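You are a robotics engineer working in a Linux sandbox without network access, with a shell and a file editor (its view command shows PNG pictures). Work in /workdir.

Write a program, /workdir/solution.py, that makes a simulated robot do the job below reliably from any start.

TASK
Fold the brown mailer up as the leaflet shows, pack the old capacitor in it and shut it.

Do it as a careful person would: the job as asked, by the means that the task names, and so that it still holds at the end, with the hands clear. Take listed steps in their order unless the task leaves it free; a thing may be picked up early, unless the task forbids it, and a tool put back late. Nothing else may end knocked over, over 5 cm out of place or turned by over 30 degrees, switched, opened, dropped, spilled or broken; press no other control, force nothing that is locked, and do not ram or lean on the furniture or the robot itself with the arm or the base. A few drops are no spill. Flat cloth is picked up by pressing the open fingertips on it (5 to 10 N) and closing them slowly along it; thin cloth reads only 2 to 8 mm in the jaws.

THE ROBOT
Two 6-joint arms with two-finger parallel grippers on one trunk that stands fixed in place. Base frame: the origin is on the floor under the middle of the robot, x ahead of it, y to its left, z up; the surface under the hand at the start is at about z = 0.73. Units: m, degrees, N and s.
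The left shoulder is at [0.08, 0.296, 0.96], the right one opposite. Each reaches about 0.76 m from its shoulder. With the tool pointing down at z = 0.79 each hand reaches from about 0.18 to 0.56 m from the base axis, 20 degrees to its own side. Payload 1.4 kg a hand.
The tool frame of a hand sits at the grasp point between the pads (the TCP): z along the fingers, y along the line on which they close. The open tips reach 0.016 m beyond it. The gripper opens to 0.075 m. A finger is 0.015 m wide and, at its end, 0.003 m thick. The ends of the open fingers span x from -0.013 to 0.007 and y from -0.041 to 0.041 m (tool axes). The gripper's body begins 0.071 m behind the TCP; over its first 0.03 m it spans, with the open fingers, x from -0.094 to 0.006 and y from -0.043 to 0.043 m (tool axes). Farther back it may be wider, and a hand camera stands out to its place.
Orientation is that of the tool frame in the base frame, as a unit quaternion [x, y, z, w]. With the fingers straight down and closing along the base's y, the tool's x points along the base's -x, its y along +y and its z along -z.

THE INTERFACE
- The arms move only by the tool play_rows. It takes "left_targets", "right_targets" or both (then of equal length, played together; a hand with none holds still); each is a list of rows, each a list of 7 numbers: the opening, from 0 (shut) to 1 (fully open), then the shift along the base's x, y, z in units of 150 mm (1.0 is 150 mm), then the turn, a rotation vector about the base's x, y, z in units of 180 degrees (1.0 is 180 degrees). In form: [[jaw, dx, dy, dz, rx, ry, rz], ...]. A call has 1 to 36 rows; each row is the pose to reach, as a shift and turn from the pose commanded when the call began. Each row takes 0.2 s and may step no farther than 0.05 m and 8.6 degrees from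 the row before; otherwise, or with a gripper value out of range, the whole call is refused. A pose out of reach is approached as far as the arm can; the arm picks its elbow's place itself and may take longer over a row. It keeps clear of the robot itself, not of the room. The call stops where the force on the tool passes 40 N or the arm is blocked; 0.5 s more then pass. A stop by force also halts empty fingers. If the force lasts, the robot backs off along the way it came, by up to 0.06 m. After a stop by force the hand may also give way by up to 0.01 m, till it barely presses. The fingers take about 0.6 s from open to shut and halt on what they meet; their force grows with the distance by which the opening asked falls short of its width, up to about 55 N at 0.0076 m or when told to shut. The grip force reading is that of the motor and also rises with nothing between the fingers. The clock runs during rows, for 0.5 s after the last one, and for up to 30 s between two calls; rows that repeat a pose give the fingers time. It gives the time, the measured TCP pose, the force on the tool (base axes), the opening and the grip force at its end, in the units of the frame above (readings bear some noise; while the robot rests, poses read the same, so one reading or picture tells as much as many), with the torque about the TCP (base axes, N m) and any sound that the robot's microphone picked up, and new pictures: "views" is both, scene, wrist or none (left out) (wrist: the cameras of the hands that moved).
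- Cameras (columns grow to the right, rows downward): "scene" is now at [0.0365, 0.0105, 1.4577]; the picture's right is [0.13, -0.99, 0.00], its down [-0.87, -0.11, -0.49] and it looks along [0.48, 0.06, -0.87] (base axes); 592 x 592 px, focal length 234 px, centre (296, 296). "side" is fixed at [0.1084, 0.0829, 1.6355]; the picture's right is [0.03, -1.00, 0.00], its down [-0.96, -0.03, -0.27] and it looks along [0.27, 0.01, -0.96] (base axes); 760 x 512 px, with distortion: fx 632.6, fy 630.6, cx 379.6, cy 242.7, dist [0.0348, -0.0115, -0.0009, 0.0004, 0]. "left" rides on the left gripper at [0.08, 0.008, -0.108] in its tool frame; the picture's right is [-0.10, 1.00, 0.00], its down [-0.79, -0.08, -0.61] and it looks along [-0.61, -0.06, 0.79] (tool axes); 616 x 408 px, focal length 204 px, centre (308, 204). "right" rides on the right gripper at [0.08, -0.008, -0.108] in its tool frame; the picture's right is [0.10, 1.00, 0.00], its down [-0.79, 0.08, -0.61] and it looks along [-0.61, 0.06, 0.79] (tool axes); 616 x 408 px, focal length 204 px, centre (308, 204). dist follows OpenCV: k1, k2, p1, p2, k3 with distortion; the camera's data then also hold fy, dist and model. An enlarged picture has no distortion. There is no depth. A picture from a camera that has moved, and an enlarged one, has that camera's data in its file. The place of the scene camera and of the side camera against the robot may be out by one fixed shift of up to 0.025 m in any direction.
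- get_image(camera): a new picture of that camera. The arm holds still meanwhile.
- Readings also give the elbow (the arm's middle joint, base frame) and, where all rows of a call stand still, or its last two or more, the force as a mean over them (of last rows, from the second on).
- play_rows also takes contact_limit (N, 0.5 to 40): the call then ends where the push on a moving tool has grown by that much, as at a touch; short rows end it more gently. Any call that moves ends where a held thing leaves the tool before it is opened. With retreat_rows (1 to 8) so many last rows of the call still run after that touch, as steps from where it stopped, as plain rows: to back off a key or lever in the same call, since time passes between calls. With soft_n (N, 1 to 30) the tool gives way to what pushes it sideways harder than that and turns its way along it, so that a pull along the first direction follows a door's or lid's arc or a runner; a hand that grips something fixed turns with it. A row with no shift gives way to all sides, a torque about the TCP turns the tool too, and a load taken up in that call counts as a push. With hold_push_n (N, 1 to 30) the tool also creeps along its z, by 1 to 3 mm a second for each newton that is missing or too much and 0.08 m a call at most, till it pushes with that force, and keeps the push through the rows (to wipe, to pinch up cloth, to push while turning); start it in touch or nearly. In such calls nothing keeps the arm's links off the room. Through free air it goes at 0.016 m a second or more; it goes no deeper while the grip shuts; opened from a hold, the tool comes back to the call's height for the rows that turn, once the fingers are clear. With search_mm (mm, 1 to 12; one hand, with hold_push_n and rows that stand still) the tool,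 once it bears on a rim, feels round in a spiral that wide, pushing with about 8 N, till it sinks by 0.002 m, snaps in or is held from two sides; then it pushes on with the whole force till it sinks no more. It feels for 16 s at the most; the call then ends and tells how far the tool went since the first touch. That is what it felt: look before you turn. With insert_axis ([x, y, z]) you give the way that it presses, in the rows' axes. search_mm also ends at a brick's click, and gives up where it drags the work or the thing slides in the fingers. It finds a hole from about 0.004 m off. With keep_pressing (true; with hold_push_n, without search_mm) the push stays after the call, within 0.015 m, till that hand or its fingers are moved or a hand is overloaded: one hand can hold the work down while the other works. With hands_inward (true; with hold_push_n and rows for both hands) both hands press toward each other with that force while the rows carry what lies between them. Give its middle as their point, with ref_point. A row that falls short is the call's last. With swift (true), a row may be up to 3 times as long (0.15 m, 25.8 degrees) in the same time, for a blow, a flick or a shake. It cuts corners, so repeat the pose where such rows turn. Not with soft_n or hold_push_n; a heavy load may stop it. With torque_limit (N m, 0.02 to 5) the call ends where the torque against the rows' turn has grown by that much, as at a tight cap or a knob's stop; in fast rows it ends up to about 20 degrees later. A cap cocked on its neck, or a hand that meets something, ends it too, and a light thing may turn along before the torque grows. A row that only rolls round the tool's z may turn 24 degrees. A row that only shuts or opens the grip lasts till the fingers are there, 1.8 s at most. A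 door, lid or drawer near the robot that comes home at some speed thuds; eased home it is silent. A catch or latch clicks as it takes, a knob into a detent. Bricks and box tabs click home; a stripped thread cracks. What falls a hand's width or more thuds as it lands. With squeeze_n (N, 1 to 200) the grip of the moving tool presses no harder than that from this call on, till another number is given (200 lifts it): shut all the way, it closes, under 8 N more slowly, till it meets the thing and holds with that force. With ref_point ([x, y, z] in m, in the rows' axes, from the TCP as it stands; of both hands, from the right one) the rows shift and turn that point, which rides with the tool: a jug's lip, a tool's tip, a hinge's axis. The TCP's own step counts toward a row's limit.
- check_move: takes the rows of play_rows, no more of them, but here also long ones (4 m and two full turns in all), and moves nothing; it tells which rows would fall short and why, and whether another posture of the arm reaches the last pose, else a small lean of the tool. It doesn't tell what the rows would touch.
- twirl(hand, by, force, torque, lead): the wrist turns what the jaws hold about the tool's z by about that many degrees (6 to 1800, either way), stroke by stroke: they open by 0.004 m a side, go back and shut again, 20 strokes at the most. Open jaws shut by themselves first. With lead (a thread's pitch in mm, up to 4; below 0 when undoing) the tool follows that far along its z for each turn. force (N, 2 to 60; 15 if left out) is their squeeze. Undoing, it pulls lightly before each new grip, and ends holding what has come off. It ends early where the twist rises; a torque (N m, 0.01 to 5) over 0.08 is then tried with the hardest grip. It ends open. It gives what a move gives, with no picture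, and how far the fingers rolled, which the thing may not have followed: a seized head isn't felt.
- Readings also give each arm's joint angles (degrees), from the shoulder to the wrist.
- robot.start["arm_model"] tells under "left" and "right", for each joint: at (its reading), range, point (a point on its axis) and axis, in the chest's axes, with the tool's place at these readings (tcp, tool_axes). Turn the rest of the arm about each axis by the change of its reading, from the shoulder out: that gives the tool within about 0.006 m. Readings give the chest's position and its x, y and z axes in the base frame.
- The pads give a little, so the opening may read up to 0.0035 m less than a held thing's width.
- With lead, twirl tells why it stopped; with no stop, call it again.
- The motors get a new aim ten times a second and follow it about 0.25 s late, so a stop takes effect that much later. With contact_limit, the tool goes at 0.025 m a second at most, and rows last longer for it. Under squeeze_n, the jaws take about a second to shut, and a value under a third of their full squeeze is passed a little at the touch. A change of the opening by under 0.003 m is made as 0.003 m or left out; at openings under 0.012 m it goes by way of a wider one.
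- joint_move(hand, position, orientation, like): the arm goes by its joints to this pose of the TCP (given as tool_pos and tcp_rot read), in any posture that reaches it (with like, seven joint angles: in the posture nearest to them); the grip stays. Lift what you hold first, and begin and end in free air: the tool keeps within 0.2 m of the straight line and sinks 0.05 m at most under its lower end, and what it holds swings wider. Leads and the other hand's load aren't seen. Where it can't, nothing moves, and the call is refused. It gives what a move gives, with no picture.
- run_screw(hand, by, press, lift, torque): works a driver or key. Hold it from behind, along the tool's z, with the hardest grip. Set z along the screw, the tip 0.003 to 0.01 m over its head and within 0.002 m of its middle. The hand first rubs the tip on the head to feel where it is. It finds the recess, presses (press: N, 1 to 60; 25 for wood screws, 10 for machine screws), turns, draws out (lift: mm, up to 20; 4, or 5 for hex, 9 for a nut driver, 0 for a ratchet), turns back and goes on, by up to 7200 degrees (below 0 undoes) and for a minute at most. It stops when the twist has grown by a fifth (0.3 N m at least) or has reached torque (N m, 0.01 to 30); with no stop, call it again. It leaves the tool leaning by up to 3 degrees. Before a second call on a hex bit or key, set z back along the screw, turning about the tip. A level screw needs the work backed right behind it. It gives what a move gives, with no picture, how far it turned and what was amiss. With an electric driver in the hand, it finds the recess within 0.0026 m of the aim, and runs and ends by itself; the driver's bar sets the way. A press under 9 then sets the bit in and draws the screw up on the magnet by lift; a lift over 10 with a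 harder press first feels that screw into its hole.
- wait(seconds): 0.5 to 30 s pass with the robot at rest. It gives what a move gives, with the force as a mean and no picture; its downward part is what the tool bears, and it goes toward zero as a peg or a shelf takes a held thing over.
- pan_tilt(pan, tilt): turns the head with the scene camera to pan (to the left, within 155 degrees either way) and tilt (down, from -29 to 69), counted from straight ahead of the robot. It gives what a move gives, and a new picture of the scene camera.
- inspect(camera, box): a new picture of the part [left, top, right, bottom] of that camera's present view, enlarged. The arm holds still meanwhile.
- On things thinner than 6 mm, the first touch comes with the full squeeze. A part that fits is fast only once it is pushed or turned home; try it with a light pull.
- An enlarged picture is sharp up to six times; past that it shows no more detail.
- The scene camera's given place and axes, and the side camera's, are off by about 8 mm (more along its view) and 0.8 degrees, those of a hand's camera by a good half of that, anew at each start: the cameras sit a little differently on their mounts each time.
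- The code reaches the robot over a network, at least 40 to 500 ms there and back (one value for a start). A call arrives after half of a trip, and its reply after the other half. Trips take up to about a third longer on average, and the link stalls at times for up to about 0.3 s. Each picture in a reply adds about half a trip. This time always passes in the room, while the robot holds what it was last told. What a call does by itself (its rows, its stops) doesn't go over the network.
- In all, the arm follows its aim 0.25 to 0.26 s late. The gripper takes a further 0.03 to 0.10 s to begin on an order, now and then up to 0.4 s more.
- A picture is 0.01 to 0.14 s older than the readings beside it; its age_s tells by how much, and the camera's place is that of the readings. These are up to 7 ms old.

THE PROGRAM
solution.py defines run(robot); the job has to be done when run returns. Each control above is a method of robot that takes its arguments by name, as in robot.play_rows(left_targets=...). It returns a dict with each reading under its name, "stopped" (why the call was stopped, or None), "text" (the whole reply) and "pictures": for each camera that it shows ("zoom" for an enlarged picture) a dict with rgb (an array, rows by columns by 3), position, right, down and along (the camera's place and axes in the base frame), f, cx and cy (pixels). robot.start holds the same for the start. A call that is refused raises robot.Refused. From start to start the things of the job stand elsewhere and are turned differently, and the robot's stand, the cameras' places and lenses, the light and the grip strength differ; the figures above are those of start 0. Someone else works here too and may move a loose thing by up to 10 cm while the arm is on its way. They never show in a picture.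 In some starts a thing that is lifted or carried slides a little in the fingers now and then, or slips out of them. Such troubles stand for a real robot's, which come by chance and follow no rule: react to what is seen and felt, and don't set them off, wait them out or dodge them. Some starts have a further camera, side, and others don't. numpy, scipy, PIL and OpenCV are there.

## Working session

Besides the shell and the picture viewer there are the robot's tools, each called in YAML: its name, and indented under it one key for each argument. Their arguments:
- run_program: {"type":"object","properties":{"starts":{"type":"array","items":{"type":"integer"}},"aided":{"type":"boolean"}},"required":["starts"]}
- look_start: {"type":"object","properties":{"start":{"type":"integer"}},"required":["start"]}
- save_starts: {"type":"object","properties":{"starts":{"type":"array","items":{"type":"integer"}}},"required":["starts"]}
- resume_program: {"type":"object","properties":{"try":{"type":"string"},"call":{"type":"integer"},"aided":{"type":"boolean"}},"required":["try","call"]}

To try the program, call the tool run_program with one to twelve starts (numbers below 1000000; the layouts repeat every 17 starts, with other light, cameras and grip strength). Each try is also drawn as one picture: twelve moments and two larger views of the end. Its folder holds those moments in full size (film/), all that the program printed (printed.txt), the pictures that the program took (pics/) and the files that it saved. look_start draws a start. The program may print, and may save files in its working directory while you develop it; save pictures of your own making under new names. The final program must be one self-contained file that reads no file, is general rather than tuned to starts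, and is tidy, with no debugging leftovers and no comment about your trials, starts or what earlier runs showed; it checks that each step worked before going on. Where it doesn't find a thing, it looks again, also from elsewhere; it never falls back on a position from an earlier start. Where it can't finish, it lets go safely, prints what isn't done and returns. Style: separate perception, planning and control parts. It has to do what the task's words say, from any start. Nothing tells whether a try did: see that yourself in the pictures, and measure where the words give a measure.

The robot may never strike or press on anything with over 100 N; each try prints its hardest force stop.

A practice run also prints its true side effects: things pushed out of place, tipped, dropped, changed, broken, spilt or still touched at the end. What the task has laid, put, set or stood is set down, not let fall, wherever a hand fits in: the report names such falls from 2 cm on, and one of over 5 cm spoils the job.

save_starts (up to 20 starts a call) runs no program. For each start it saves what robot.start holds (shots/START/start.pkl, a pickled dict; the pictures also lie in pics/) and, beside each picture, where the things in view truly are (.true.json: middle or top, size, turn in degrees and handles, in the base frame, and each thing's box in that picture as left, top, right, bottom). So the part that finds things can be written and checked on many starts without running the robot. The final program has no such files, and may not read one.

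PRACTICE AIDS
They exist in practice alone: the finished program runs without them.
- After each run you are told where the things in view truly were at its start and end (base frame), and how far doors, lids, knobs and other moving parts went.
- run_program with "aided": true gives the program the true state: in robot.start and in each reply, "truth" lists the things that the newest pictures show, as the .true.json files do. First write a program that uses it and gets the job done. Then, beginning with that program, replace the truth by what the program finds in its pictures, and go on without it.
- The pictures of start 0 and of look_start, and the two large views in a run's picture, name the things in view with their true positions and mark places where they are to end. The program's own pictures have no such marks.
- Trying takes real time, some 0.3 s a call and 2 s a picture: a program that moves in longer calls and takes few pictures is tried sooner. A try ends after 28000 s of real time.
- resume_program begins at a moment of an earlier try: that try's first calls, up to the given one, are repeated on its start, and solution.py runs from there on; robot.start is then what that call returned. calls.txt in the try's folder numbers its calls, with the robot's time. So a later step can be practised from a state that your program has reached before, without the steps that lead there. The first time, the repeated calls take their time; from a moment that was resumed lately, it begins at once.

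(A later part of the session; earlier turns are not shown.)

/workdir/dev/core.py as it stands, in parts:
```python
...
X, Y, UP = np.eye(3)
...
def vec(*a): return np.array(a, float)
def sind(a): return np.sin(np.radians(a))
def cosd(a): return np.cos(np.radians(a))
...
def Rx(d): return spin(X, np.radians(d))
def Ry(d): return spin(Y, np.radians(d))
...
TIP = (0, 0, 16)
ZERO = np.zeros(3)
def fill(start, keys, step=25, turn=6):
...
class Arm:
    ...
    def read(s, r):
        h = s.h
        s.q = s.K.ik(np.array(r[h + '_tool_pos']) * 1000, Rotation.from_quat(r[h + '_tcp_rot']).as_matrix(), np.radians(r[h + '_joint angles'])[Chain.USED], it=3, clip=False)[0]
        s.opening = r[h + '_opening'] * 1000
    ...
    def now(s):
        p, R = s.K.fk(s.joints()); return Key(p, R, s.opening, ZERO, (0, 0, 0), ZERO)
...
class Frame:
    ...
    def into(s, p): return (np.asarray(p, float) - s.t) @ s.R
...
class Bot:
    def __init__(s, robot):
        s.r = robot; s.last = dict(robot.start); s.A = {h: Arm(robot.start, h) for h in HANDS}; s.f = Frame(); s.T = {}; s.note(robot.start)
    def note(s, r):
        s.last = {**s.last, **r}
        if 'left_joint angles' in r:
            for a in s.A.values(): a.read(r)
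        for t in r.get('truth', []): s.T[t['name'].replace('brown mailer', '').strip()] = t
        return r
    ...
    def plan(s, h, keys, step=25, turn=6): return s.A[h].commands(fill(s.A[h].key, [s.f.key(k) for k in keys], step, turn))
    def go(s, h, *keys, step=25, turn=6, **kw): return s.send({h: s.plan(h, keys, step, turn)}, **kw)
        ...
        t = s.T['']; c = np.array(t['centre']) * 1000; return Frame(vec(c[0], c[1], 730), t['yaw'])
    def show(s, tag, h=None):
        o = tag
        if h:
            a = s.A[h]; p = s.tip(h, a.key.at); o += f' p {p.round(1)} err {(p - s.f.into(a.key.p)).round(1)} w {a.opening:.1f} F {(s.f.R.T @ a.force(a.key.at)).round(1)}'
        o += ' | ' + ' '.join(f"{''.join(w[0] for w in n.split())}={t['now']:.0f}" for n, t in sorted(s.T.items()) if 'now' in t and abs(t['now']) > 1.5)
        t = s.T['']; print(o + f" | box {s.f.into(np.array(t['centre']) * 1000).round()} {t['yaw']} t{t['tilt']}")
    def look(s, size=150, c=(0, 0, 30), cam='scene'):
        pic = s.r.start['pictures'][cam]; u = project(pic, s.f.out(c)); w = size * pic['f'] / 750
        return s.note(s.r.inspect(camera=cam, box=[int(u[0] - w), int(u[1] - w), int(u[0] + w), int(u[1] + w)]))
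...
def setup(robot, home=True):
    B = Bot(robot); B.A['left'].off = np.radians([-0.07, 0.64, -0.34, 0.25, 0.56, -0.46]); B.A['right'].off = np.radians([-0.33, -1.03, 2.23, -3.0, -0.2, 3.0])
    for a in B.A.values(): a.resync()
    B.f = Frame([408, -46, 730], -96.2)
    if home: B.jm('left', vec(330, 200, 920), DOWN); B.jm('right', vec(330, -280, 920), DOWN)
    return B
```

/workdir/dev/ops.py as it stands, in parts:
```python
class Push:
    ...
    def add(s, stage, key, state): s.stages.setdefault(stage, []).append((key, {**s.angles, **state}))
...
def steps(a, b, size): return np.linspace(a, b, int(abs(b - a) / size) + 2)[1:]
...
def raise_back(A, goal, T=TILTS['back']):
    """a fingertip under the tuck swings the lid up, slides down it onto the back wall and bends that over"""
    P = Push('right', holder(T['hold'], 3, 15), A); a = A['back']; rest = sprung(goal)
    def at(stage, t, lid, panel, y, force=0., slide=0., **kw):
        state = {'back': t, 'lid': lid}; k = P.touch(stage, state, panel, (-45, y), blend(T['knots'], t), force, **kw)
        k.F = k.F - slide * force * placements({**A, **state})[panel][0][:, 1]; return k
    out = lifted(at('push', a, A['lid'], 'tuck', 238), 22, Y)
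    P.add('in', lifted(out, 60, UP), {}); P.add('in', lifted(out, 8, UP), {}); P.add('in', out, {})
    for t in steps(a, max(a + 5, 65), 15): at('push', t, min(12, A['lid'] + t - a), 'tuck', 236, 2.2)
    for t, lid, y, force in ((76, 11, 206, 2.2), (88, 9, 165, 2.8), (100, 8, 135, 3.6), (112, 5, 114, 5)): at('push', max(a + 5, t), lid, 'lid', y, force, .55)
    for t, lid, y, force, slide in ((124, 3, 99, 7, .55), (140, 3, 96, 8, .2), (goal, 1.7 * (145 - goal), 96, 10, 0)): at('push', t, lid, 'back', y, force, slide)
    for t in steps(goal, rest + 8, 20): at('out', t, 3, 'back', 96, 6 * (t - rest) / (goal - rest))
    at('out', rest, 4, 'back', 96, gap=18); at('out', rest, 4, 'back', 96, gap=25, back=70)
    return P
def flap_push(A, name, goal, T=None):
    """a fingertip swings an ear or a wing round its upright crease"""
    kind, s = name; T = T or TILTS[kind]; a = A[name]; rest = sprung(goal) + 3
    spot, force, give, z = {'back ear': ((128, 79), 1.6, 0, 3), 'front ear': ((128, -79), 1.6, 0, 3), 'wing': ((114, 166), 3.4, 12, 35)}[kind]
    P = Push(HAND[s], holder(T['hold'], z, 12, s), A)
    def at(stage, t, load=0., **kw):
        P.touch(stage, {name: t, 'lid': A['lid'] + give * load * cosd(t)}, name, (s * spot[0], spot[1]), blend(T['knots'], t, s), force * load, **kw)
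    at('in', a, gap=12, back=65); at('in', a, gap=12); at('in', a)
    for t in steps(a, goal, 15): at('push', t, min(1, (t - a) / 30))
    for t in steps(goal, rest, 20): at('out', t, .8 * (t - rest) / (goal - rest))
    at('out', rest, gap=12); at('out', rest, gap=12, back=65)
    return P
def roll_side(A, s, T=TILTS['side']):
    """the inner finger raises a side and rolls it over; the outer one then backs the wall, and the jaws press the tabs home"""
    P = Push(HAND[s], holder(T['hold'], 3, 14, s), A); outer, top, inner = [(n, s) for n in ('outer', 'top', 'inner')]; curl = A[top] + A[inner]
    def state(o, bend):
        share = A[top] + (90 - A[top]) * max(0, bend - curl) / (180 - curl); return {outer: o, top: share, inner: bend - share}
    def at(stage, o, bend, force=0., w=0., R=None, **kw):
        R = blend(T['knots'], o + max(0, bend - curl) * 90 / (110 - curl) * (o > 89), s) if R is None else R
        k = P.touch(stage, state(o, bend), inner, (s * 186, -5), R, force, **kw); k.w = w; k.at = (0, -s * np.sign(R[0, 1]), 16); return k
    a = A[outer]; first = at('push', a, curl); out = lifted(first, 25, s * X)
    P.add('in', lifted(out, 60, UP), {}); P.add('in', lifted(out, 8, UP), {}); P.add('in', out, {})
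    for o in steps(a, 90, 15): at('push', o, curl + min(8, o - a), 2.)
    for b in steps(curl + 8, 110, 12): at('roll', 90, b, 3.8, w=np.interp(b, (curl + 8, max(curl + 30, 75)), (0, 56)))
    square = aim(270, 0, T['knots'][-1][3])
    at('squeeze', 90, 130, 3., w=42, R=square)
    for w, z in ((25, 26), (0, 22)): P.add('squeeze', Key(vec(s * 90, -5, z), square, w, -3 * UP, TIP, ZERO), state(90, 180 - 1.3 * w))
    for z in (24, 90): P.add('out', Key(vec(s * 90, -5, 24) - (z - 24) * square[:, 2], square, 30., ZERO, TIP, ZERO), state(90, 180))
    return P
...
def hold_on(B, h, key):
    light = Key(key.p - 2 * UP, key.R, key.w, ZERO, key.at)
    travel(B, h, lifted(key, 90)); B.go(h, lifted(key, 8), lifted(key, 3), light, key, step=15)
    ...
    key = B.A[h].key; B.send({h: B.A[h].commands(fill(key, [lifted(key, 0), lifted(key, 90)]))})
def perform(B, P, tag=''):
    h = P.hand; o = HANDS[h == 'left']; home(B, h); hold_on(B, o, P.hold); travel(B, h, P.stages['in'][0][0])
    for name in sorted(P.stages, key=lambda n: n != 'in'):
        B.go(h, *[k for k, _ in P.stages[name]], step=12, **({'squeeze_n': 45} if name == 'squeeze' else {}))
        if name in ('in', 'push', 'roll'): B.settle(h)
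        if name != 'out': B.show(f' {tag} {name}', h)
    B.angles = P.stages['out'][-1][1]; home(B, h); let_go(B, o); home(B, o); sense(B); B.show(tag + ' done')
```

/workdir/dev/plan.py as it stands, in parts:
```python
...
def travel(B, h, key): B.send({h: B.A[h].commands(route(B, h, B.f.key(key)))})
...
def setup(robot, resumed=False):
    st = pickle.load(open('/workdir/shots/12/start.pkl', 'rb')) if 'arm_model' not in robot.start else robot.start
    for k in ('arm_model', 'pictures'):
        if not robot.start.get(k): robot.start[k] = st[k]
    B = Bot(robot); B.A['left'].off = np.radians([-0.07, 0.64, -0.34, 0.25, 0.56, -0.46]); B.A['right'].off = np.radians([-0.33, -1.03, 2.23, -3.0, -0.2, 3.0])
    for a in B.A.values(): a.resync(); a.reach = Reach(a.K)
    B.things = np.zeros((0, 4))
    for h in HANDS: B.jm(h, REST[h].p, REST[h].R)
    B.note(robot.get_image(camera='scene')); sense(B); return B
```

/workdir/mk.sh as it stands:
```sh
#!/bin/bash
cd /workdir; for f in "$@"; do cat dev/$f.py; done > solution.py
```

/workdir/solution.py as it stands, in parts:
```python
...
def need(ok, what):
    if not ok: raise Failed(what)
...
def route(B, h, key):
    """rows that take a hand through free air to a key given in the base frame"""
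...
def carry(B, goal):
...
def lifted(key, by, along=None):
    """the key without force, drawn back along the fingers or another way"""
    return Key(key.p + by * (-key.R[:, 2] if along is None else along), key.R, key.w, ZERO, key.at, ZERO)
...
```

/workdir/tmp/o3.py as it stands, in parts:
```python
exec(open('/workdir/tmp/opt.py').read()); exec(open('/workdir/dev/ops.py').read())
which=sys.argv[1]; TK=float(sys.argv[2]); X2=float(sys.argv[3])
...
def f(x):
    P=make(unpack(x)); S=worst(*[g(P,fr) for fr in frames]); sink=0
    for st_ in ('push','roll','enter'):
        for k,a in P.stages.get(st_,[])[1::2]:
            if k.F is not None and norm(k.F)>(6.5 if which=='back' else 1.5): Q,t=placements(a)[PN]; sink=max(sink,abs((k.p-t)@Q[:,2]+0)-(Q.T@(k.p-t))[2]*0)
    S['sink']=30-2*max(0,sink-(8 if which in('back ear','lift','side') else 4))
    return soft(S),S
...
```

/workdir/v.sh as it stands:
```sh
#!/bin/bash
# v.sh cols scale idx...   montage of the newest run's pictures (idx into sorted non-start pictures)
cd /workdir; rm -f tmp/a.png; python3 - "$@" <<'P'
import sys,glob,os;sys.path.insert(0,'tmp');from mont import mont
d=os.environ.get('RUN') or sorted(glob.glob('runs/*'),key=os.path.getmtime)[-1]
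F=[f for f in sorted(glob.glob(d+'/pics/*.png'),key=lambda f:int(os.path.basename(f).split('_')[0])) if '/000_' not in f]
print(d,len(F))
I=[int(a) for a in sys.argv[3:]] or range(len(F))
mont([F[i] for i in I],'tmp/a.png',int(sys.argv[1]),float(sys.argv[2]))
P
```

```bash
cd /workdir
python3 - <<'P'
s=open('dev/ops.py').read()
old=s[s.index("    out = lifted(at('push', a, A['lid']"):s.index("    for t, lid, y, force in ((76")]
new='''    out = lifted(at('push', a, A['lid'], 'tuck', 232), 22, Y)
    P.add('in', lifted(out, 60, UP), {}); P.add('in', lifted(out, 8, UP), {}); P.add('in', out, {})
    for t in [a, a] + list(steps(a, max(a + 5, 62), 12)):
        lid = min(12, A['lid'] + t - a); k = at('push', t, lid, 'tuck', 232)
        k.F = Rx(t + lid) @ vec(0, -3.5 * sind(A['tuck']) * (t < 55), min(2.2, .8 + (t - a) / 8))
'''
s=s.replace(old,new)
old="    for o in steps(a, 90, 15): at('push', o, curl + min(8, o - a), 2.)\n"
new="""    for o in [a, a] + list(steps(a, 90, 15)): at('push', o, curl + min(8, o - a)).F = Ry(-s * o) @ vec(-s * 2.8 * sind(curl), 0, min(1.9, .8 + (o - a) / 10))
"""
s=s.replace(old,new)
open('dev/ops.py','w').write(s)
s=open('dev/core.py').read()
s=s.replace("""t{t['tilt']}")""","""t{t['tilt']} @{s.last['time_s']:.0f}")""")
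open('dev/core.py','w').write(s)
P
cat > dev/e1.py <<'P'
def run(robot):
    B=setup(robot)
    perform(B,raise_back(B.angles,154),'back'); need(B.angles['back']>70,'back')
    carry(B,Frame([420,0,730],-90)); need(abs(B.f.yaw+90)<8,'carry')
    for e in ('back ear','front ear'):
        for s in (1,-1): perform(B,flap_push(B.angles,(e,s),152),e)
    B.look(200)
P
./mk.sh core box plan crease push acts ops e1; python3 -c "
import ast;ast.parse(open('/workdir/solution.py').read())"; tail -24 runs/038_start12/calls.txt | tr '\n' ';'
```

```text
115 264.7 s play_rows;116 266.4 s play_rows;117 267.7 s wait;118 268.0 s get_image;119 270.6 s play_rows;120 271.6 s joint_move;121 274.7 s play_rows;122 277.9 s play_rows;123 280.8 s play_rows;124 283.2 s play_rows;125 284.4 s play_rows;126 285.6 s play_rows;127 293.7 s play_rows;128 295.5 s play_rows;129 296.7 s play_rows;130 297.9 s play_rows;131 302.1 s play_rows;132 304.9 s play_rows;133 305.9 s joint_move;134 308.4 s play_rows;135 311.0 s play_rows;136 312.0 s joint_move;137 313.4 s wait;138 313.7 s get_image;
```

resume_program:
  try: "038_start12"
  call: 120
  aided: true

```text
start 12: the program crashed; ended at 318 s after 23 calls; force stops 0; side effects: none; picture: runs/039_start12/film.png
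truly, at the start (base frame, m): brown mailer middle [0.408, -0.046, 0.731], turned -96.0 degrees; old capacitor middle [0.505, -0.298, 0.746], turned -76.0 degrees; brown mailer inside top [0.412, -0.046, 0.733], turned -96.0 degrees; brown mailer left front ear middle [0.343, 0.076, 0.731], turned to -0.0 degrees (shut 90.0, open 0.0); brown mailer left outer wall middle [0.421, 0.073, 0.731], turned to -0.0 degrees (shut 90.0, open 0.0); brown mailer front wall middle [0.329, -0.037, 0.731], turned to 0.0 degrees (shut 90.0, open 0.0); brown mailer left wall top middle [0.424, 0.101, 0.731], turned to 0.0 degrees (shut 90.0, open 0.0); brown mailer left inner wall middle [0.427, 0.129, 0.731], turned to 0.0 degrees (shut 90.0, open 0.0); brown mailer left back ear middle [0.498, 0.059, 0.731], turned to 0.0 degrees (shut 90.0, open 0.0); brown mailer right inner wall middle [0.389, -0.221, 0.731], turned to 0.0 degrees (shut 90.0, open 0.0); brown mailer right front ear middle [0.318, -0.15, 0.731], turned to -0.0 degrees (shut 90.0, open 0.0); brown mailer right wall top middle [0.392, -0.193, 0.731], turned to 0.0 degrees (shut 90.0, open 0.0); brown mailer back wall middle [0.487, -0.054, 0.731], turned to -0.0 degrees (shut 90.0, open 0.0); brown mailer right outer wall middle [0.395, -0.164, 0.731], turned to -0.0 degrees (shut 90.0, open 0.0); brown mailer right back ear middle [0.473, -0.167, 0.731], turned to 0.0 degrees (shut 90.0, open 0.0); brown mailer left lid wing middle [0.577, 0.037, 0.731], turned to 0.0 degrees (shut 90.0, open 0.0)
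truly, at the end (base frame, m): brown mailer middle [0.417, 0.05, 0.732], turned -151.0 degrees; old capacitor middle [0.329, -0.372, 0.746], turned 0.0 degrees; brown mailer inside top [0.419, 0.046, 0.733], turned -151.0 degrees; brown mailer front wall middle [0.39, 0.098, 0.758], turned to 86.4 degrees (shut 90.0, open 0.0); brown mailer right lid wing middle [0.407, -0.138, 0.733], turned to 0.1 degrees (shut 90.0, open 0.0); brown mailer left front ear middle [0.479, 0.163, 0.756], turned to -33.9 degrees (shut 90.0, open 0.0); brown mailer right front ear middle [0.288, 0.056, 0.756], turned to -33.9 degrees (shut 90.0, open 0.0); brown mailer right back ear middle [0.357, -0.074, 0.732], turned to 0.0 degrees (shut 90.0, open 0.0); brown mailer right inner wall middle [0.27, -0.033, 0.75], turned to 45.5 degrees (shut 90.0, open 0.0); brown mailer tuck flap middle [0.525, -0.144, 0.752], turned to 55.9 degrees (shut 90.0, open 0.0); brown mailer right wall top middle [0.288, -0.023, 0.732], turned to 0.3 degrees (shut 90.0, open 0.0); brown mailer lid middle [0.494, -0.088, 0.733], turned to -0.1 degrees (shut 90.0, open 0.0); brown mailer left outer wall middle [0.521, 0.108, 0.732], turned to -0.0 degrees (shut 90.0, open 0.0); brown mailer right outer wall middle [0.313, -0.009, 0.732], turned to 0.1 degrees (shut 90.0, open 0.0); brown mailer left wall top middle [0.546, 0.122, 0.732], turned to 0.4 degrees (shut 90.0, open 0.0); brown mailer left inner wall middle [0.569, 0.135, 0.742], turned to 22.0 degrees (shut 90.0, open 0.0)
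truly, parts that move: brown mailer left front ear turns from 90 (shut) to 0 (open) degrees: -0 at the start, -64.4 to -0 on the way, -33.9 at the end; brown mailer left outer wall turns from 90 (shut) to 0 (open) degrees: -0 at the start, -0.1 to -0 on the way, -0 at the end; brown mailer front wall turns from 90 (shut) to 0 (open) degrees: 0 at the start, 0 to 157.3 on the way, 86.4 at the end; brown mailer left wall top turns from 90 (shut) to 0 (open) degrees: 0 at the start, 0 to 12.7 on the way, 0.4 at the end; brown mailer left inner wall turns from 90 (shut) to 0 (open) degrees: 0 at the start, 0 to 50.4 on the way, 22 at the end; brown mailer left back ear turns from 90 (shut) to 0 (open) degrees: 0 at the start, 0 to 0.3 on the way, 0.3 at the end; brown mailer right inner wall turns from 90 (shut) to 0 (open) degrees: 0 at the start, 0 to 91 on the way, 45.5 at the end; brown mailer right front ear turns from 90 (shut) to 0 (open) degrees: -0 at the start, -64.4 to 0.1 on the way, -33.9 at the end
 back in p [-46.8 248.9  15.6] err [-1.8  0.  -1.1] w 0.0 F [ 0.1 -0.4 -0.6] | fw=86 lfe=-34 liw=22 rfe=-34 riw=46 tf=56 | box [0. 0. 2.] -150.0 t0 @290
 back push p [-39.9   7.4   5.4] err [  5.1 -10.6 -18. ] w 0.0 F [-1.6 -1.4 -2.9] | fw=86 lfe=-34 liw=22 rfe=-34 riw=46 tf=56 | box [ 1. -2.  2.] -151.0 t0 @302
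back done | fw=86 lfe=-34 liw=22 rfe=-34 riw=46 tf=56 | box [ 0. -0.  2.] -151.0 t0 @317
Traceback (most recent call last):
  File "solution.py", line 609, in run
    perform(B,raise_back(B.angles,154),'back'); need(B.angles['back']>70,'back')
                                                ~~~~^^^^^^^^^^^^^^^^^^^^^^^^^^^^
  File "solution.py", line 301, in need
    if not ok: raise Failed(what)
               ^^^^^^^^^^^^^^^^^^
<run_path>.Failed: back
```

```bash
cd /workdir; python3 - <<'P'
s=open('dev/ops.py').read()
s=s.replace("def perform(B, P, tag=''):","def perform(B, P, tag='', each=0):")
s=s.replace("""        B.go(h, *[k for k, _ in P.stages[name]], step=12, **({'squeeze_n': 45} if name == 'squeeze' else {}))
""","""        keys = [k for k, _ in P.stages[name]]; n = each if each and name not in ('in', 'out') else len(keys)
        for i in range(0, len(keys), n):
            r = B.go(h, *keys[i:i + n], step=12, **({'squeeze_n': 45} if name == 'squeeze' else {}))
            if i + n < len(keys): B.show(f'   {i + n} ff {keys[i + n - 1].F.round(1)}', h, True)
""")
open('dev/ops.py','w').write(s)
s=open('dev/core.py').read()
s=s.replace("def show(s, tag, h=None):","def show(s, tag, h=None, short=False):")
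old=s[s.index("        o += ' | ' + ' '.join(f"):s.index("    def look(s")]
new='''        now = {n: t['now'] for n, t in sorted(s.T.items()) if 'now' in t}; was = s.__dict__.setdefault('shown', {})
        o += ' | ' + ' '.join(f"{''.join(w[0] for w in n.split())}={a:.0f}" for n, a in now.items() if abs(a - was.get(n, 0)) > 1.5)
        was.update({n: a for n, a in now.items() if abs(a - was.get(n, 0)) > 1.5})
        t = s.T['']; print(o + (f" | box {s.f.into(np.array(t['centre']) * 1000).round()} {t['yaw']} t{t['tilt']} @{s.last['time_s']:.0f}"))
'''
s=s.replace(old,new)
open('dev/core.py','w').write(s)
P
sed -i "s/perform(B,raise_back(B.angles,154),'back')/perform(B,raise_back(B.angles,154),'back',1)/" dev/e1.py; ./mk.sh core box plan crease push acts ops e1
```

```text
(no output)
```

resume_program:
  try: "038_start12"
  call: 120
  aided: true

```text
start 12: the program crashed; ended at 330 s after 37 calls; force stops 0; side effects: none; picture: runs/040_start12/film.png
truly, at the start (base frame, m): brown mailer middle [0.408, -0.046, 0.731], turned -96.0 degrees; old capacitor middle [0.505, -0.298, 0.746], turned -76.0 degrees; brown mailer inside top [0.412, -0.046, 0.733], turned -96.0 degrees; brown mailer left front ear middle [0.343, 0.076, 0.731], turned to -0.0 degrees (shut 90.0, open 0.0); brown mailer left outer wall middle [0.421, 0.073, 0.731], turned to -0.0 degrees (shut 90.0, open 0.0); brown mailer front wall middle [0.329, -0.037, 0.731], turned to 0.0 degrees (shut 90.0, open 0.0); brown mailer left wall top middle [0.424, 0.101, 0.731], turned to 0.0 degrees (shut 90.0, open 0.0); brown mailer left inner wall middle [0.427, 0.129, 0.731], turned to 0.0 degrees (shut 90.0, open 0.0); brown mailer left back ear middle [0.498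, 0.059, 0.731], turned to 0.0 degrees (shut 90.0, open 0.0); brown mailer right inner wall middle [0.389, -0.221, 0.731], turned to 0.0 degrees (shut 90.0, open 0.0); brown mailer right front ear middle [0.318, -0.15, 0.731], turned to -0.0 degrees (shut 90.0, open 0.0); brown mailer right wall top middle [0.392, -0.193, 0.731], turned to 0.0 degrees (shut 90.0, open 0.0); brown mailer back wall middle [0.487, -0.054, 0.731], turned to -0.0 degrees (shut 90.0, open 0.0); brown mailer right outer wall middle [0.395, -0.164, 0.731], turned to -0.0 degrees (shut 90.0, open 0.0); brown mailer right back ear middle [0.473, -0.167, 0.731], turned to 0.0 degrees (shut 90.0, open 0.0); brown mailer left lid wing middle [0.577, 0.037, 0.731], turned to 0.0 degrees (shut 90.0, open 0.0)
truly, at the end (base frame, m): brown mailer middle [0.418, 0.049, 0.732], turned -151.0 degrees; old capacitor middle [0.329, -0.372, 0.746], turned 0.0 degrees; brown mailer inside top [0.419, 0.046, 0.733], turned -151.0 degrees; brown mailer front wall middle [0.39, 0.098, 0.757], turned to 86.4 degrees (shut 90.0, open 0.0); brown mailer right lid wing middle [0.408, -0.138, 0.732], turned to 0.1 degrees (shut 90.0, open 0.0); brown mailer left front ear middle [0.479, 0.163, 0.755], turned to -33.9 degrees (shut 90.0, open 0.0); brown mailer right front ear middle [0.289, 0.055, 0.755], turned to -33.9 degrees (shut 90.0, open 0.0); brown mailer right back ear middle [0.357, -0.074, 0.732], turned to 0.0 degrees (shut 90.0, open 0.0); brown mailer right inner wall middle [0.271, -0.033, 0.75], turned to 45.6 degrees (shut 90.0, open 0.0); brown mailer tuck flap middle [0.526, -0.144, 0.751], turned to 55.9 degrees (shut 90.0, open 0.0); brown mailer right wall top middle [0.289, -0.023, 0.732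], turned to 0.3 degrees (shut 90.0, open 0.0); brown mailer left outer wall middle [0.521, 0.108, 0.732], turned to -0.0 degrees (shut 90.0, open 0.0); brown mailer lid middle [0.495, -0.088, 0.732], turned to 0.7 degrees (shut 90.0, open 0.0); brown mailer right outer wall middle [0.314, -0.009, 0.732], turned to 0.1 degrees (shut 90.0, open 0.0); brown mailer left wall top middle [0.546, 0.122, 0.732], turned to 0.4 degrees (shut 90.0, open 0.0); brown mailer left inner wall middle [0.569, 0.135, 0.741], turned to 22.0 degrees (shut 90.0, open 0.0)
truly, parts that move: brown mailer left front ear turns from 90 (shut) to 0 (open) degrees: -0 at the start, -33.9 to -0 on the way, -33.9 at the end; brown mailer left outer wall turns from 90 (shut) to 0 (open) degrees: -0 at the start, -0 to -0 on the way, -0 at the end; brown mailer front wall turns from 90 (shut) to 0 (open) degrees: 0 at the start, 0 to 86.4 on the way, 86.4 at the end; brown mailer left wall top turns from 90 (shut) to 0 (open) degrees: 0 at the start, 0 to 0.4 on the way, 0.4 at the end; brown mailer left inner wall turns from 90 (shut) to 0 (open) degrees: 0 at the start, 0 to 22 on the way, 22 at the end; brown mailer left back ear turns from 90 (shut) to 0 (open) degrees: 0 at the start, 0 to 0.3 on the way, 0.3 at the end; brown mailer right inner wall turns from 90 (shut) to 0 (open) degrees: 0 at the start, 0 to 45.7 on the way, 45.6 at the end; brown mailer right front ear turns from 90 (shut) to 0 (open) degrees: -0 at the start, -33.9 to -0 on the way, -33.9 at the end
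 [-44.2 223.4  17.7] err [ 0.8 -3.5  1. ] w 0.0 F [-0.6 -3.  -0.2] |  | box [0. 0. 2.] -150.0 t0 @293
   4 ff [ 0.  -3.5  0.9] p [-42.5 204.1  70.6] err [ 2.5 -9.5  2.9] w 0.0 F [-0.5 -2.7 -0.3] | bw=13 l=11 tf=64 | box [ 0. -1.  2.] -151.0 t0 @294
   5 ff [ 0.  -3.6  0.3] p [-39.6 173.4 102.3] err [  5.4 -23.8   4.2] w 0.0 F [-0.4 -0.2  0.7] | bw=0 l=1 tf=56 | box [ 0. -1.  2.] -151.0 t0 @296
   6 ff [ 0.  -3.6 -0.4] p [-38.7 154.9 123.6] err [  6.3 -22.4   1.4] w 0.0 F [-0.  -0.6 -0.9] |  | box [ 0. -1.  2.] -151.0 t0 @297
   7 ff [ 0.  -3.5 -1. ] p [-36.7 132.1 137.8] err [  8.3 -21.1  -4.4] w 0.0 F [-0.3 -0.5 -1. ] |  | box [ 0. -1.  2.] -151.0 t0 @299
   8 ff [ 0.  -3.3 -1.6] p [-38.9 107.  155.8] err [  6.1 -18.7  -1.5] w 0.0 F [ 0.6 -0.1 -0.6] |  | box [ 0. -1.  2.] -151.0 t0 @300
   9 ff [ 0.  -2.1  0.6] p [-39.8  81.6 172.8] err [  5.2 -14.7   5.5] w 0.0 F [-0.4 -0.4 -0.6] |  | box [ 0. -1.  2.] -151.0 t0 @302
   10 ff [ 0.  -2.3 -1.1] p [-39.6  65.8 149.3] err [  5.4 -13.1  -2.2] w 0.0 F [ 0.1 -0.4 -0.9] |  | box [ 0. -1.  2.] -151.0 t0 @303
   11 ff [ 0.  -2.6 -1.9] p [-35.   41.  102.3] err [ 10.  -14.1 -10.5] w 0.0 F [-0.7 -0.7 -1.3] |  | box [ 0. -1.  2.] -151.0 t0 @305
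   12 ff [ 0.  -2.8 -3. ] p [-30.3  28.1  65.5] err [ 14.7 -13.4 -16.6] w 0.0 F [-1.  -0.9 -1.5] |  | box [ 0. -1.  2.] -151.0 t0 @306
   13 ff [ 0.  -3.2 -4.7] p [-21.1  23.2  29.9] err [ 23.9 -12.2 -29.3] w 0.0 F [-0.2 -0.5 -1. ] |  | box [ 0. -1.  2.] -151.0 t0 @307
   14 ff [ 0.  -3.7 -7.1] p [-12.3  21.3   5.3] err [ 32.7 -11.4 -36. ] w 0.0 F [-0.7 -1.  -2.2] |  | box [ 0. -1.  1.] -151.0 t0 @309
   15 ff [ 0.  -3.9 -7.2] p [-12.4  20.9   6.1] err [ 32.6  -3.6 -25.6] w 0.0 F [-2.9 -4.5 -6.8] |  | box [ 0. -1.  1.] -151.0 t0 @310
 back push p [-42.1   9.    5. ] err [  2.9  -8.9 -18.4] w 0.0 F [-2.8 -2.  -3.4] |  | box [ 0. -1.  2.] -151.0 t0 @313
back done |  | box [-0.  0.  2.] -151.0 t0 @329
Traceback (most recent call last):
  File "solution.py", line 614, in run
    perform(B,raise_back(B.angles,154),'back',1); need(B.angles['back']>70,'back')
                                                  ~~~~^^^^^^^^^^^^^^^^^^^^^^^^^^^^
  File "solution.py", line 303, in need
    if not ok: raise Failed(what)
               ^^^^^^^^^^^^^^^^^^
<run_path>.Failed: back
```

```bash
cd /workdir; cat > dev/e1.py <<'P'
def run(robot):
    B=setup(robot); P=raise_back(B.angles,154); h='right'
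    hold_on(B,'left',P.hold); travel(B,h,P.stages['in'][0][0]); B.go(h,*[k for k,_ in P.stages['in']],step=12)
    K=[k for k,_ in P.stages['push']]; B.go(h,*K[:3],step=12); B.show('touch',h)
    rows=fill(K[2].__class__(K[2].p,K[2].R,0.,K[2].F,TIP,ZERO),K[3:5],9)
    for i,k in enumerate(rows):
        B.go(h,k); B.show(f'{i} ff {k.F.round(1)}',h)
        if i%2==1: B.look(110,(0,190,60))
P
./mk.sh core box plan crease push acts ops e1
```

```text
(no output)
```

resume_program:
  try: "038_start12"
  call: 120
  aided: true

```text
start 12: the program crashed; ended at 291 s after 12 calls; force stops 0; side effects: return box flap is still touched; return box left side is still touched; picture: runs/041_start12/film.png
truly, at the start (base frame, m): brown mailer middle [0.408, -0.046, 0.731], turned -96.0 degrees; old capacitor middle [0.505, -0.298, 0.746], turned -76.0 degrees; brown mailer inside top [0.412, -0.046, 0.733], turned -96.0 degrees; brown mailer left front ear middle [0.343, 0.076, 0.731], turned to -0.0 degrees (shut 90.0, open 0.0); brown mailer left outer wall middle [0.421, 0.073, 0.731], turned to -0.0 degrees (shut 90.0, open 0.0); brown mailer front wall middle [0.329, -0.037, 0.731], turned to 0.0 degrees (shut 90.0, open 0.0); brown mailer left wall top middle [0.424, 0.101, 0.731], turned to 0.0 degrees (shut 90.0, open 0.0); brown mailer left inner wall middle [0.427, 0.129, 0.731], turned to 0.0 degrees (shut 90.0, open 0.0); brown mailer left back ear middle [0.498, 0.059, 0.731], turned to 0.0 degrees (shut 90.0, open 0.0); brown mailer right inner wall middle [0.389, -0.221, 0.731], turned to 0.0 degrees (shut 90.0, open 0.0); brown mailer right front ear middle [0.318, -0.15, 0.731], turned to -0.0 degrees (shut 90.0, open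 0.0); brown mailer right wall top middle [0.392, -0.193, 0.731], turned to 0.0 degrees (shut 90.0, open 0.0); brown mailer back wall middle [0.487, -0.054, 0.731], turned to -0.0 degrees (shut 90.0, open 0.0); brown mailer right outer wall middle [0.395, -0.164, 0.731], turned to -0.0 degrees (shut 90.0, open 0.0); brown mailer right back ear middle [0.473, -0.167, 0.731], turned to 0.0 degrees (shut 90.0, open 0.0); brown mailer left lid wing middle [0.577, 0.037, 0.731], turned to 0.0 degrees (shut 90.0, open 0.0)
truly, at the end (base frame, m): brown mailer middle [0.418, 0.048, 0.732], turned -150.0 degrees; old capacitor middle [0.329, -0.372, 0.746], turned 0.0 degrees; brown mailer inside top [0.42, 0.045, 0.733], turned -150.0 degrees; brown mailer tuck flap middle [0.525, -0.138, 0.777], turned to 61.0 degrees (shut 90.0, open 0.0); brown mailer left wall top middle [0.547, 0.122, 0.731], turned to 0.4 degrees (shut 90.0, open 0.0); brown mailer left outer wall middle [0.522, 0.108, 0.731], turned to -0.0 degrees (shut 90.0, open 0.0); brown mailer left inner wall middle [0.57, 0.135, 0.741], turned to 22.0 degrees (shut 90.0, open 0.0); brown mailer left front ear middle [0.479, 0.162, 0.755], turned to -33.9 degrees (shut 90.0, open 0.0); brown mailer lid middle [0.496, -0.087, 0.746], turned to 5.0 degrees (shut 90.0, open 0.0); brown mailer left lid wing middle [0.584, -0.038, 0.746], turned to 0.0 degrees (shut 90.0, open 0.0); brown mailer left back ear middle [0.556, 0.037, 0.734], turned to 0.3 degrees (shut 90.0, open 0.0); brown mailer front wall middle [0.391, 0.097, 0.757], turned to 86.4 degrees (shut 90.0, open 0.0); brown mailer right lid wing middle [0.41, -0.138, 0.746], turned to 0.1 degrees (shut 90.0, open 0.0); brown mailer back wall middle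 [0.458, -0.021, 0.734], turned to 5.6 degrees (shut 90.0, open 0.0); brown mailer right back ear middle [0.359, -0.076, 0.734], turned to 0.1 degrees (shut 90.0, open 0.0); leaflet middle [0.764, 0.195, 0.863], turned -77.0 degrees
truly, parts that move: brown mailer left front ear turns from 90 (shut) to 0 (open) degrees: -0 at the start, -33.9 to -0 on the way, -33.9 at the end; brown mailer left outer wall turns from 90 (shut) to 0 (open) degrees: -0 at the start, -0 to -0 on the way, -0 at the end; brown mailer front wall turns from 90 (shut) to 0 (open) degrees: 0 at the start, 0 to 86.4 on the way, 86.4 at the end; brown mailer left wall top turns from 90 (shut) to 0 (open) degrees: 0 at the start, 0 to 0.4 on the way, 0.4 at the end; brown mailer left inner wall turns from 90 (shut) to 0 (open) degrees: 0 at the start, 0 to 22 on the way, 22 at the end; brown mailer left back ear turns from 90 (shut) to 0 (open) degrees: 0 at the start, 0 to 0.3 on the way, 0.3 at the end; brown mailer right inner wall turns from 90 (shut) to 0 (open) degrees: 0 at the start, 0 to 45.7 on the way, 45.7 at the end; brown mailer right front ear turns from 90 (shut) to 0 (open) degrees: -0 at the start, -33.9 to -0 on the way, -33.9 at the end
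touch p [-43.5 221.6  18.3] err [ 1.5 -5.4  1.6] w 0.0 F [-0.6 -2.7 -0.2] | fw=86 lfe=-34 liw=22 rfe=-34 riw=46 tf=61 | box [0. 0. 2.] -150.0 t0 @288
0 ff [ 0.  -3.   0.8] p [-42.5 219.3  24.6] err [ 2.5 -5.4 -0.6] w 0.0 F [-0.1 -2.9 -0.3] | bw=3 l=3 | box [ 1. -0.  2.] -150.0 t0 @290
1 ff [ 0.  -3.1  0.8] p [-43.  216.9  34.9] err [ 2.  -5.6  1.2] w 0.0 F [-0.3 -3.1 -0.7] | bw=6 l=5 | box [ 1. -0.  2.] -150.0 t0 @290
Traceback (most recent call last):
  File "solution.py", line 619, in run
    if i%2==1: B.look(110,(0,190,60))
               ~~~~~~^^^^^^^^^^^^^^^^
  File "solution.py", line 195, in look
    pic = s.r.start['pictures'][cam]; u = project(pic, s.f.out(c)); w = size * pic['f'] / 750
          ~~~~~~~~~~~~~~~~~~~~~^^^^^
KeyError: 'scene'
```

```bash
cd /workdir; python3 - <<'P'
s=open('dev/core.py').read()
s=s.replace("pic = s.r.start['pictures'][cam]","pic = s.pics[cam]").replace("s.T = {}; s.note(robot.start)","s.T = {}; s.pics = {}; s.note(robot.start)")
s=s.replace("        s.last = {**s.last, **r}\n","        s.last = {**s.last, **r}; s.pics.update(r.get('pictures') or {})\n")
open('dev/core.py','w').write(s)
s=open('dev/plan.py').read()
s=s.replace("    for k in ('arm_model', 'pictures'):\n        if not robot.start.get(k): robot.start[k] = st[k]\n","    robot.start['arm_model'] = st['arm_model']\n")
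open('dev/plan.py','w').write(s)
P
./mk.sh core box plan crease push acts ops e1
```

```text
(no output)
```

resume_program:
  try: "038_start12"
  call: 120
  aided: true

```text
start 12: the program ran to its end; ended at 302 s after 25 calls; force stops 0; side effects: return box left side is still touched; picture: runs/042_start12/film.png
truly, at the start (base frame, m): brown mailer middle [0.408, -0.046, 0.731], turned -96.0 degrees; old capacitor middle [0.505, -0.298, 0.746], turned -76.0 degrees; brown mailer inside top [0.412, -0.046, 0.733], turned -96.0 degrees; brown mailer left front ear middle [0.343, 0.076, 0.731], turned to -0.0 degrees (shut 90.0, open 0.0); brown mailer left outer wall middle [0.421, 0.073, 0.731], turned to -0.0 degrees (shut 90.0, open 0.0); brown mailer front wall middle [0.329, -0.037, 0.731], turned to 0.0 degrees (shut 90.0, open 0.0); brown mailer left wall top middle [0.424, 0.101, 0.731], turned to 0.0 degrees (shut 90.0, open 0.0); brown mailer left inner wall middle [0.427, 0.129, 0.731], turned to 0.0 degrees (shut 90.0, open 0.0); brown mailer left back ear middle [0.498, 0.059, 0.731], turned to 0.0 degrees (shut 90.0, open 0.0); brown mailer right inner wall middle [0.389, -0.221, 0.731], turned to 0.0 degrees (shut 90.0, open 0.0); brown mailer right front ear middle [0.318, -0.15, 0.731], turned to -0.0 degrees (shut 90.0, open 0.0); brown mailer right wall top middle [0.392, -0.193, 0.731], turned to 0.0 degrees (shut 90.0, open 0.0); brown mailer back wall middle [0.487, -0.054, 0.731], turned to -0.0 degrees (shut 90.0, open 0.0); brown mailer right outer wall middle [0.395, -0.164, 0.731], turned to -0.0 degrees (shut 90.0, open 0.0); brown mailer right back ear middle [0.473, -0.167, 0.731], turned to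 0.0 degrees (shut 90.0, open 0.0); brown mailer left lid wing middle [0.577, 0.037, 0.731], turned to 0.0 degrees (shut 90.0, open 0.0)
truly, at the end (base frame, m): brown mailer middle [0.417, 0.05, 0.732], turned -151.0 degrees; old capacitor middle [0.329, -0.372, 0.746], turned 0.0 degrees; brown mailer inside top [0.419, 0.046, 0.733], turned -151.0 degrees; brown mailer left wall top middle [0.546, 0.122, 0.731], turned to 0.4 degrees (shut 90.0, open 0.0); brown mailer left outer wall middle [0.521, 0.108, 0.731], turned to -0.0 degrees (shut 90.0, open 0.0); brown mailer left front ear middle [0.479, 0.163, 0.755], turned to -33.9 degrees (shut 90.0, open 0.0); brown mailer left inner wall middle [0.569, 0.135, 0.741], turned to 22.0 degrees (shut 90.0, open 0.0); brown mailer tuck flap middle [0.525, -0.144, 0.752], turned to 56.0 degrees (shut 90.0, open 0.0); brown mailer left back ear middle [0.554, 0.037, 0.732], turned to 0.3 degrees (shut 90.0, open 0.0); brown mailer lid middle [0.494, -0.088, 0.733], turned to 0.0 degrees (shut 90.0, open 0.0); brown mailer left lid wing middle [0.582, -0.04, 0.733], turned to 0.0 degrees (shut 90.0, open 0.0); brown mailer front wall middle [0.39, 0.098, 0.757], turned to 86.4 degrees (shut 90.0, open 0.0); brown mailer back wall middle [0.456, -0.02, 0.732], turned to 0.6 degrees (shut 90.0, open 0.0); brown mailer right lid wing middle [0.407, -0.138, 0.733], turned to 0.1 degrees (shut 90.0, open 0.0); brown mailer right back ear middle [0.356, -0.074, 0.732], turned to 0.0 degrees (shut 90.0, open 0.0); leaflet middle [0.764, 0.195, 0.863], turned -77.0 degrees
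truly, parts that move: brown mailer left front ear turns from 90 (shut) to 0 (open) degrees: -0 at the start, -33.9 to -0 on the way, -33.9 at the end; brown mailer left outer wall turns from 90 (shut) to 0 (open) degrees: -0 at the start, -0 to 1.1 on the way, -0 at the end; brown mailer front wall turns from 90 (shut) to 0 (open) degrees: 0 at the start, 0 to 86.4 on the way, 86.4 at the end; brown mailer left wall top turns from 90 (shut) to 0 (open) degrees: 0 at the start, 0 to 0.4 on the way, 0.4 at the end; brown mailer left inner wall turns from 90 (shut) to 0 (open) degrees: 0 at the start, 0 to 22 on the way, 22 at the end; brown mailer left back ear turns from 90 (shut) to 0 (open) degrees: 0 at the start, 0 to 0.3 on the way, 0.3 at the end; brown mailer right inner wall turns from 90 (shut) to 0 (open) degrees: 0 at the start, 0 to 45.7 on the way, 45.7 at the end; brown mailer right front ear turns from 90 (shut) to 0 (open) degrees: -0 at the start, -33.9 to -0 on the way, -33.9 at the end
touch p [-43.7 221.2  17.4] err [ 1.3 -5.7  0.6] w 0.0 F [-0.6 -2.5  0.5] | fw=86 lfe=-34 liw=22 rfe=-34 riw=46 tf=60 | box [0. 0. 2.] -150.0 t0 @289
0 ff [ 0.  -3.   0.8] p [-43.9 219.9  25.8] err [ 1.1 -4.8  0.6] w 0.0 F [-0.  -2.9 -0.1] | bw=3 l=3 | box [0. 0. 2.] -150.0 t0 @290
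1 ff [ 0.  -3.1  0.8] p [-43.6 218.   35.2] err [ 1.4 -4.5  1.5] w 0.0 F [-0.3 -3.1 -0.5] | bw=5 l=5 | box [0. 0. 2.] -150.0 t0 @291
2 ff [ 0.  -3.2  0.9] p [-42.8 215.2  43.3] err [ 2.2 -5.1  1.1] w 0.0 F [-0.7 -3.2 -0.4] | bw=7 l=7 | box [ 0. -1.  2.] -150.0 t0 @293
3 ff [ 0.  -3.3  0.9] p [-43.7 211.9  53.3] err [ 1.3 -6.2  2.6] w 0.0 F [ 0.1 -3.1 -0.7] | bw=9 l=8 | box [ 0. -1.  3.] -150.0 t1 @294
4 ff [ 0.  -3.4  0.9] p [-42.5 208.   60.9] err [ 2.5 -7.9  1.6] w 0.0 F [-0.4 -2.9 -0.4] | bw=12 l=10 | box [ 0. -1.  2.] -150.0 t0 @295
5 ff [ 0.  -3.5  0.9] p [-42.8 204.5  68. ] err [ 2.2 -9.2  0.3] w 0.0 F [-0.6 -2.7 -0.3] | bw=14 | box [ 0. -1.  2.] -150.0 t1 @296
6 ff [ 0.  -3.5  0.8] p [-42.5 200.1  76.6] err [ 2.5 -9.5  1.2] w 0.0 F [-0.4 -2.7 -0.2] | bw=15 l=13 | box [ 1. -2.  3.] -151.0 t1 @298
7 ff [ 0.  -3.5  0.6] p [-42.8 186.1  89.1] err [  2.2 -19.4   6.2] w 0.0 F [ 0.3 -0.8  0.6] | bw=1 l=0 tf=57 | box [ 1. -2.  2.] -151.0 t0 @299
8 ff [ 0.  -3.6  0.4] p [-40.1 179.1  94.1] err [  4.9 -22.2   3.6] w 0.0 F [-0.1 -0.6  0. ] |  | box [ 1. -2.  2.] -151.0 t0 @300
9 ff [ 0.  -3.6  0.3] p [-40.3 174.5 105.7] err [  4.7 -22.6   7.6] w 0.0 F [ 0.2 -0.6 -0.3] |  | box [ 1. -2.  2.] -151.0 t0 @302
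```

```bash
cd /workdir; ./v.sh 2 1 -4 -3 -2 -1
```

```text
runs/042_start12 7
```

View /workdir/tmp/a.png

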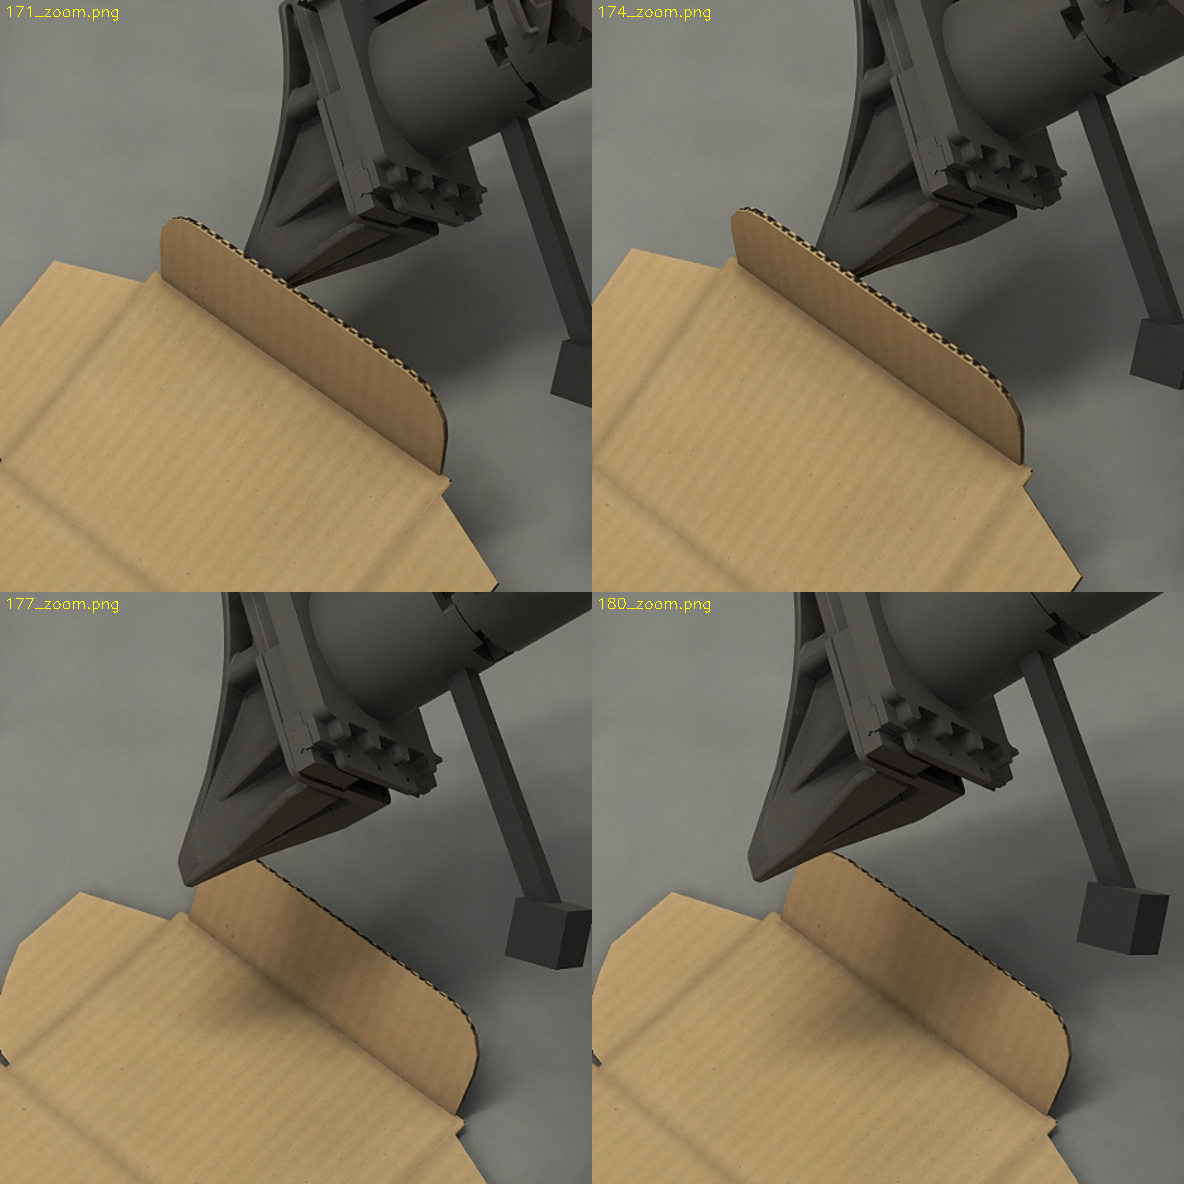

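```bash
cd /workdir; python3 - <<'P'
s=open('dev/ops.py').read()
old=s[s.index("    out = lifted(at('push', a, A['lid']"):s.index("    for t, lid, y, force, slide in")]
new='''    out = lifted(at('push', a, A['lid'], 'tuck', 234), 22, Y)
    P.add('in', lifted(out, 60, UP), {}); P.add('in', lifted(out, 8, UP), {}); P.add('in', out, {})
    full = 300 / (156 * cosd(A['tuck'] + 6) + 24) + 1.7
    for t in [a] + list(steps(a, max(a + 5, 62), 12)): at('push', t, min(14, A['lid'] + t - a), 'tuck', 234, full * min(1, .55 + (t - a) / 30))
    for t, lid, y, force in ((76, 12, 206, 3), (88, 9, 165, 3.4), (100, 8, 135, 4), (112, 5, 114, 5.3)): at('push', max(a + 5, t), lid, 'lid', y, force, .55)
'''
s=s.replace(old,new)
s=s.replace("state = {'back': t, 'lid': lid}; k","state = {'back': t, 'lid': lid, 'tuck': A['tuck'] + 1.3 * force * (panel == 'tuck')}; k")
old=s[s.index("    for o in [a, a] + list"):s.index("    for b in steps(curl + 8")]
new="""    full = 140 / (58 * cosd(curl + 10) + 35) + 1.2
    for o in [a] + list(steps(a, 90, 15)): at('push', o, curl + min(10, 3 + o - a), full * min(1, .6 + (o - a) / 30))
"""
s=s.replace(old,new).replace("steps(curl + 8, 110, 12): at('roll', 90, b, 3.8,","steps(curl + 10, 110, 12): at('roll', 90, b, 4.3,")
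s=s.replace("((128, 79), 1.6, 0, 3)","((128, 79), 2, 0, 3)").replace("((128, -79), 1.6, 0, 3)","((128, -79), 2, 0, 3)").replace("((114, 166), 3.4,","((114, 166), 4,")
s=s.replace("at('push', t, min(1, (t - a) / 30))","at('push', t, min(1, .4 + (t - a) / 40))")
open('dev/ops.py','w').write(s)
P
cat > dev/e1.py <<'P'
def run(robot):
    B=setup(robot)
    perform(B,raise_back(B.angles,154),'back',3); need(B.angles['back']>70,'back')
    carry(B,Frame([420,0,730],-90)); need(abs(B.f.yaw+90)<8,'carry')
    for e in ('back ear','front ear'):
        for s in (1,-1): perform(B,flap_push(B.angles,(e,s),152),e,4 if s==1 else 0)
    B.look(200)
P
./mk.sh core box plan crease push acts ops e1
```

```text
(no output)
```

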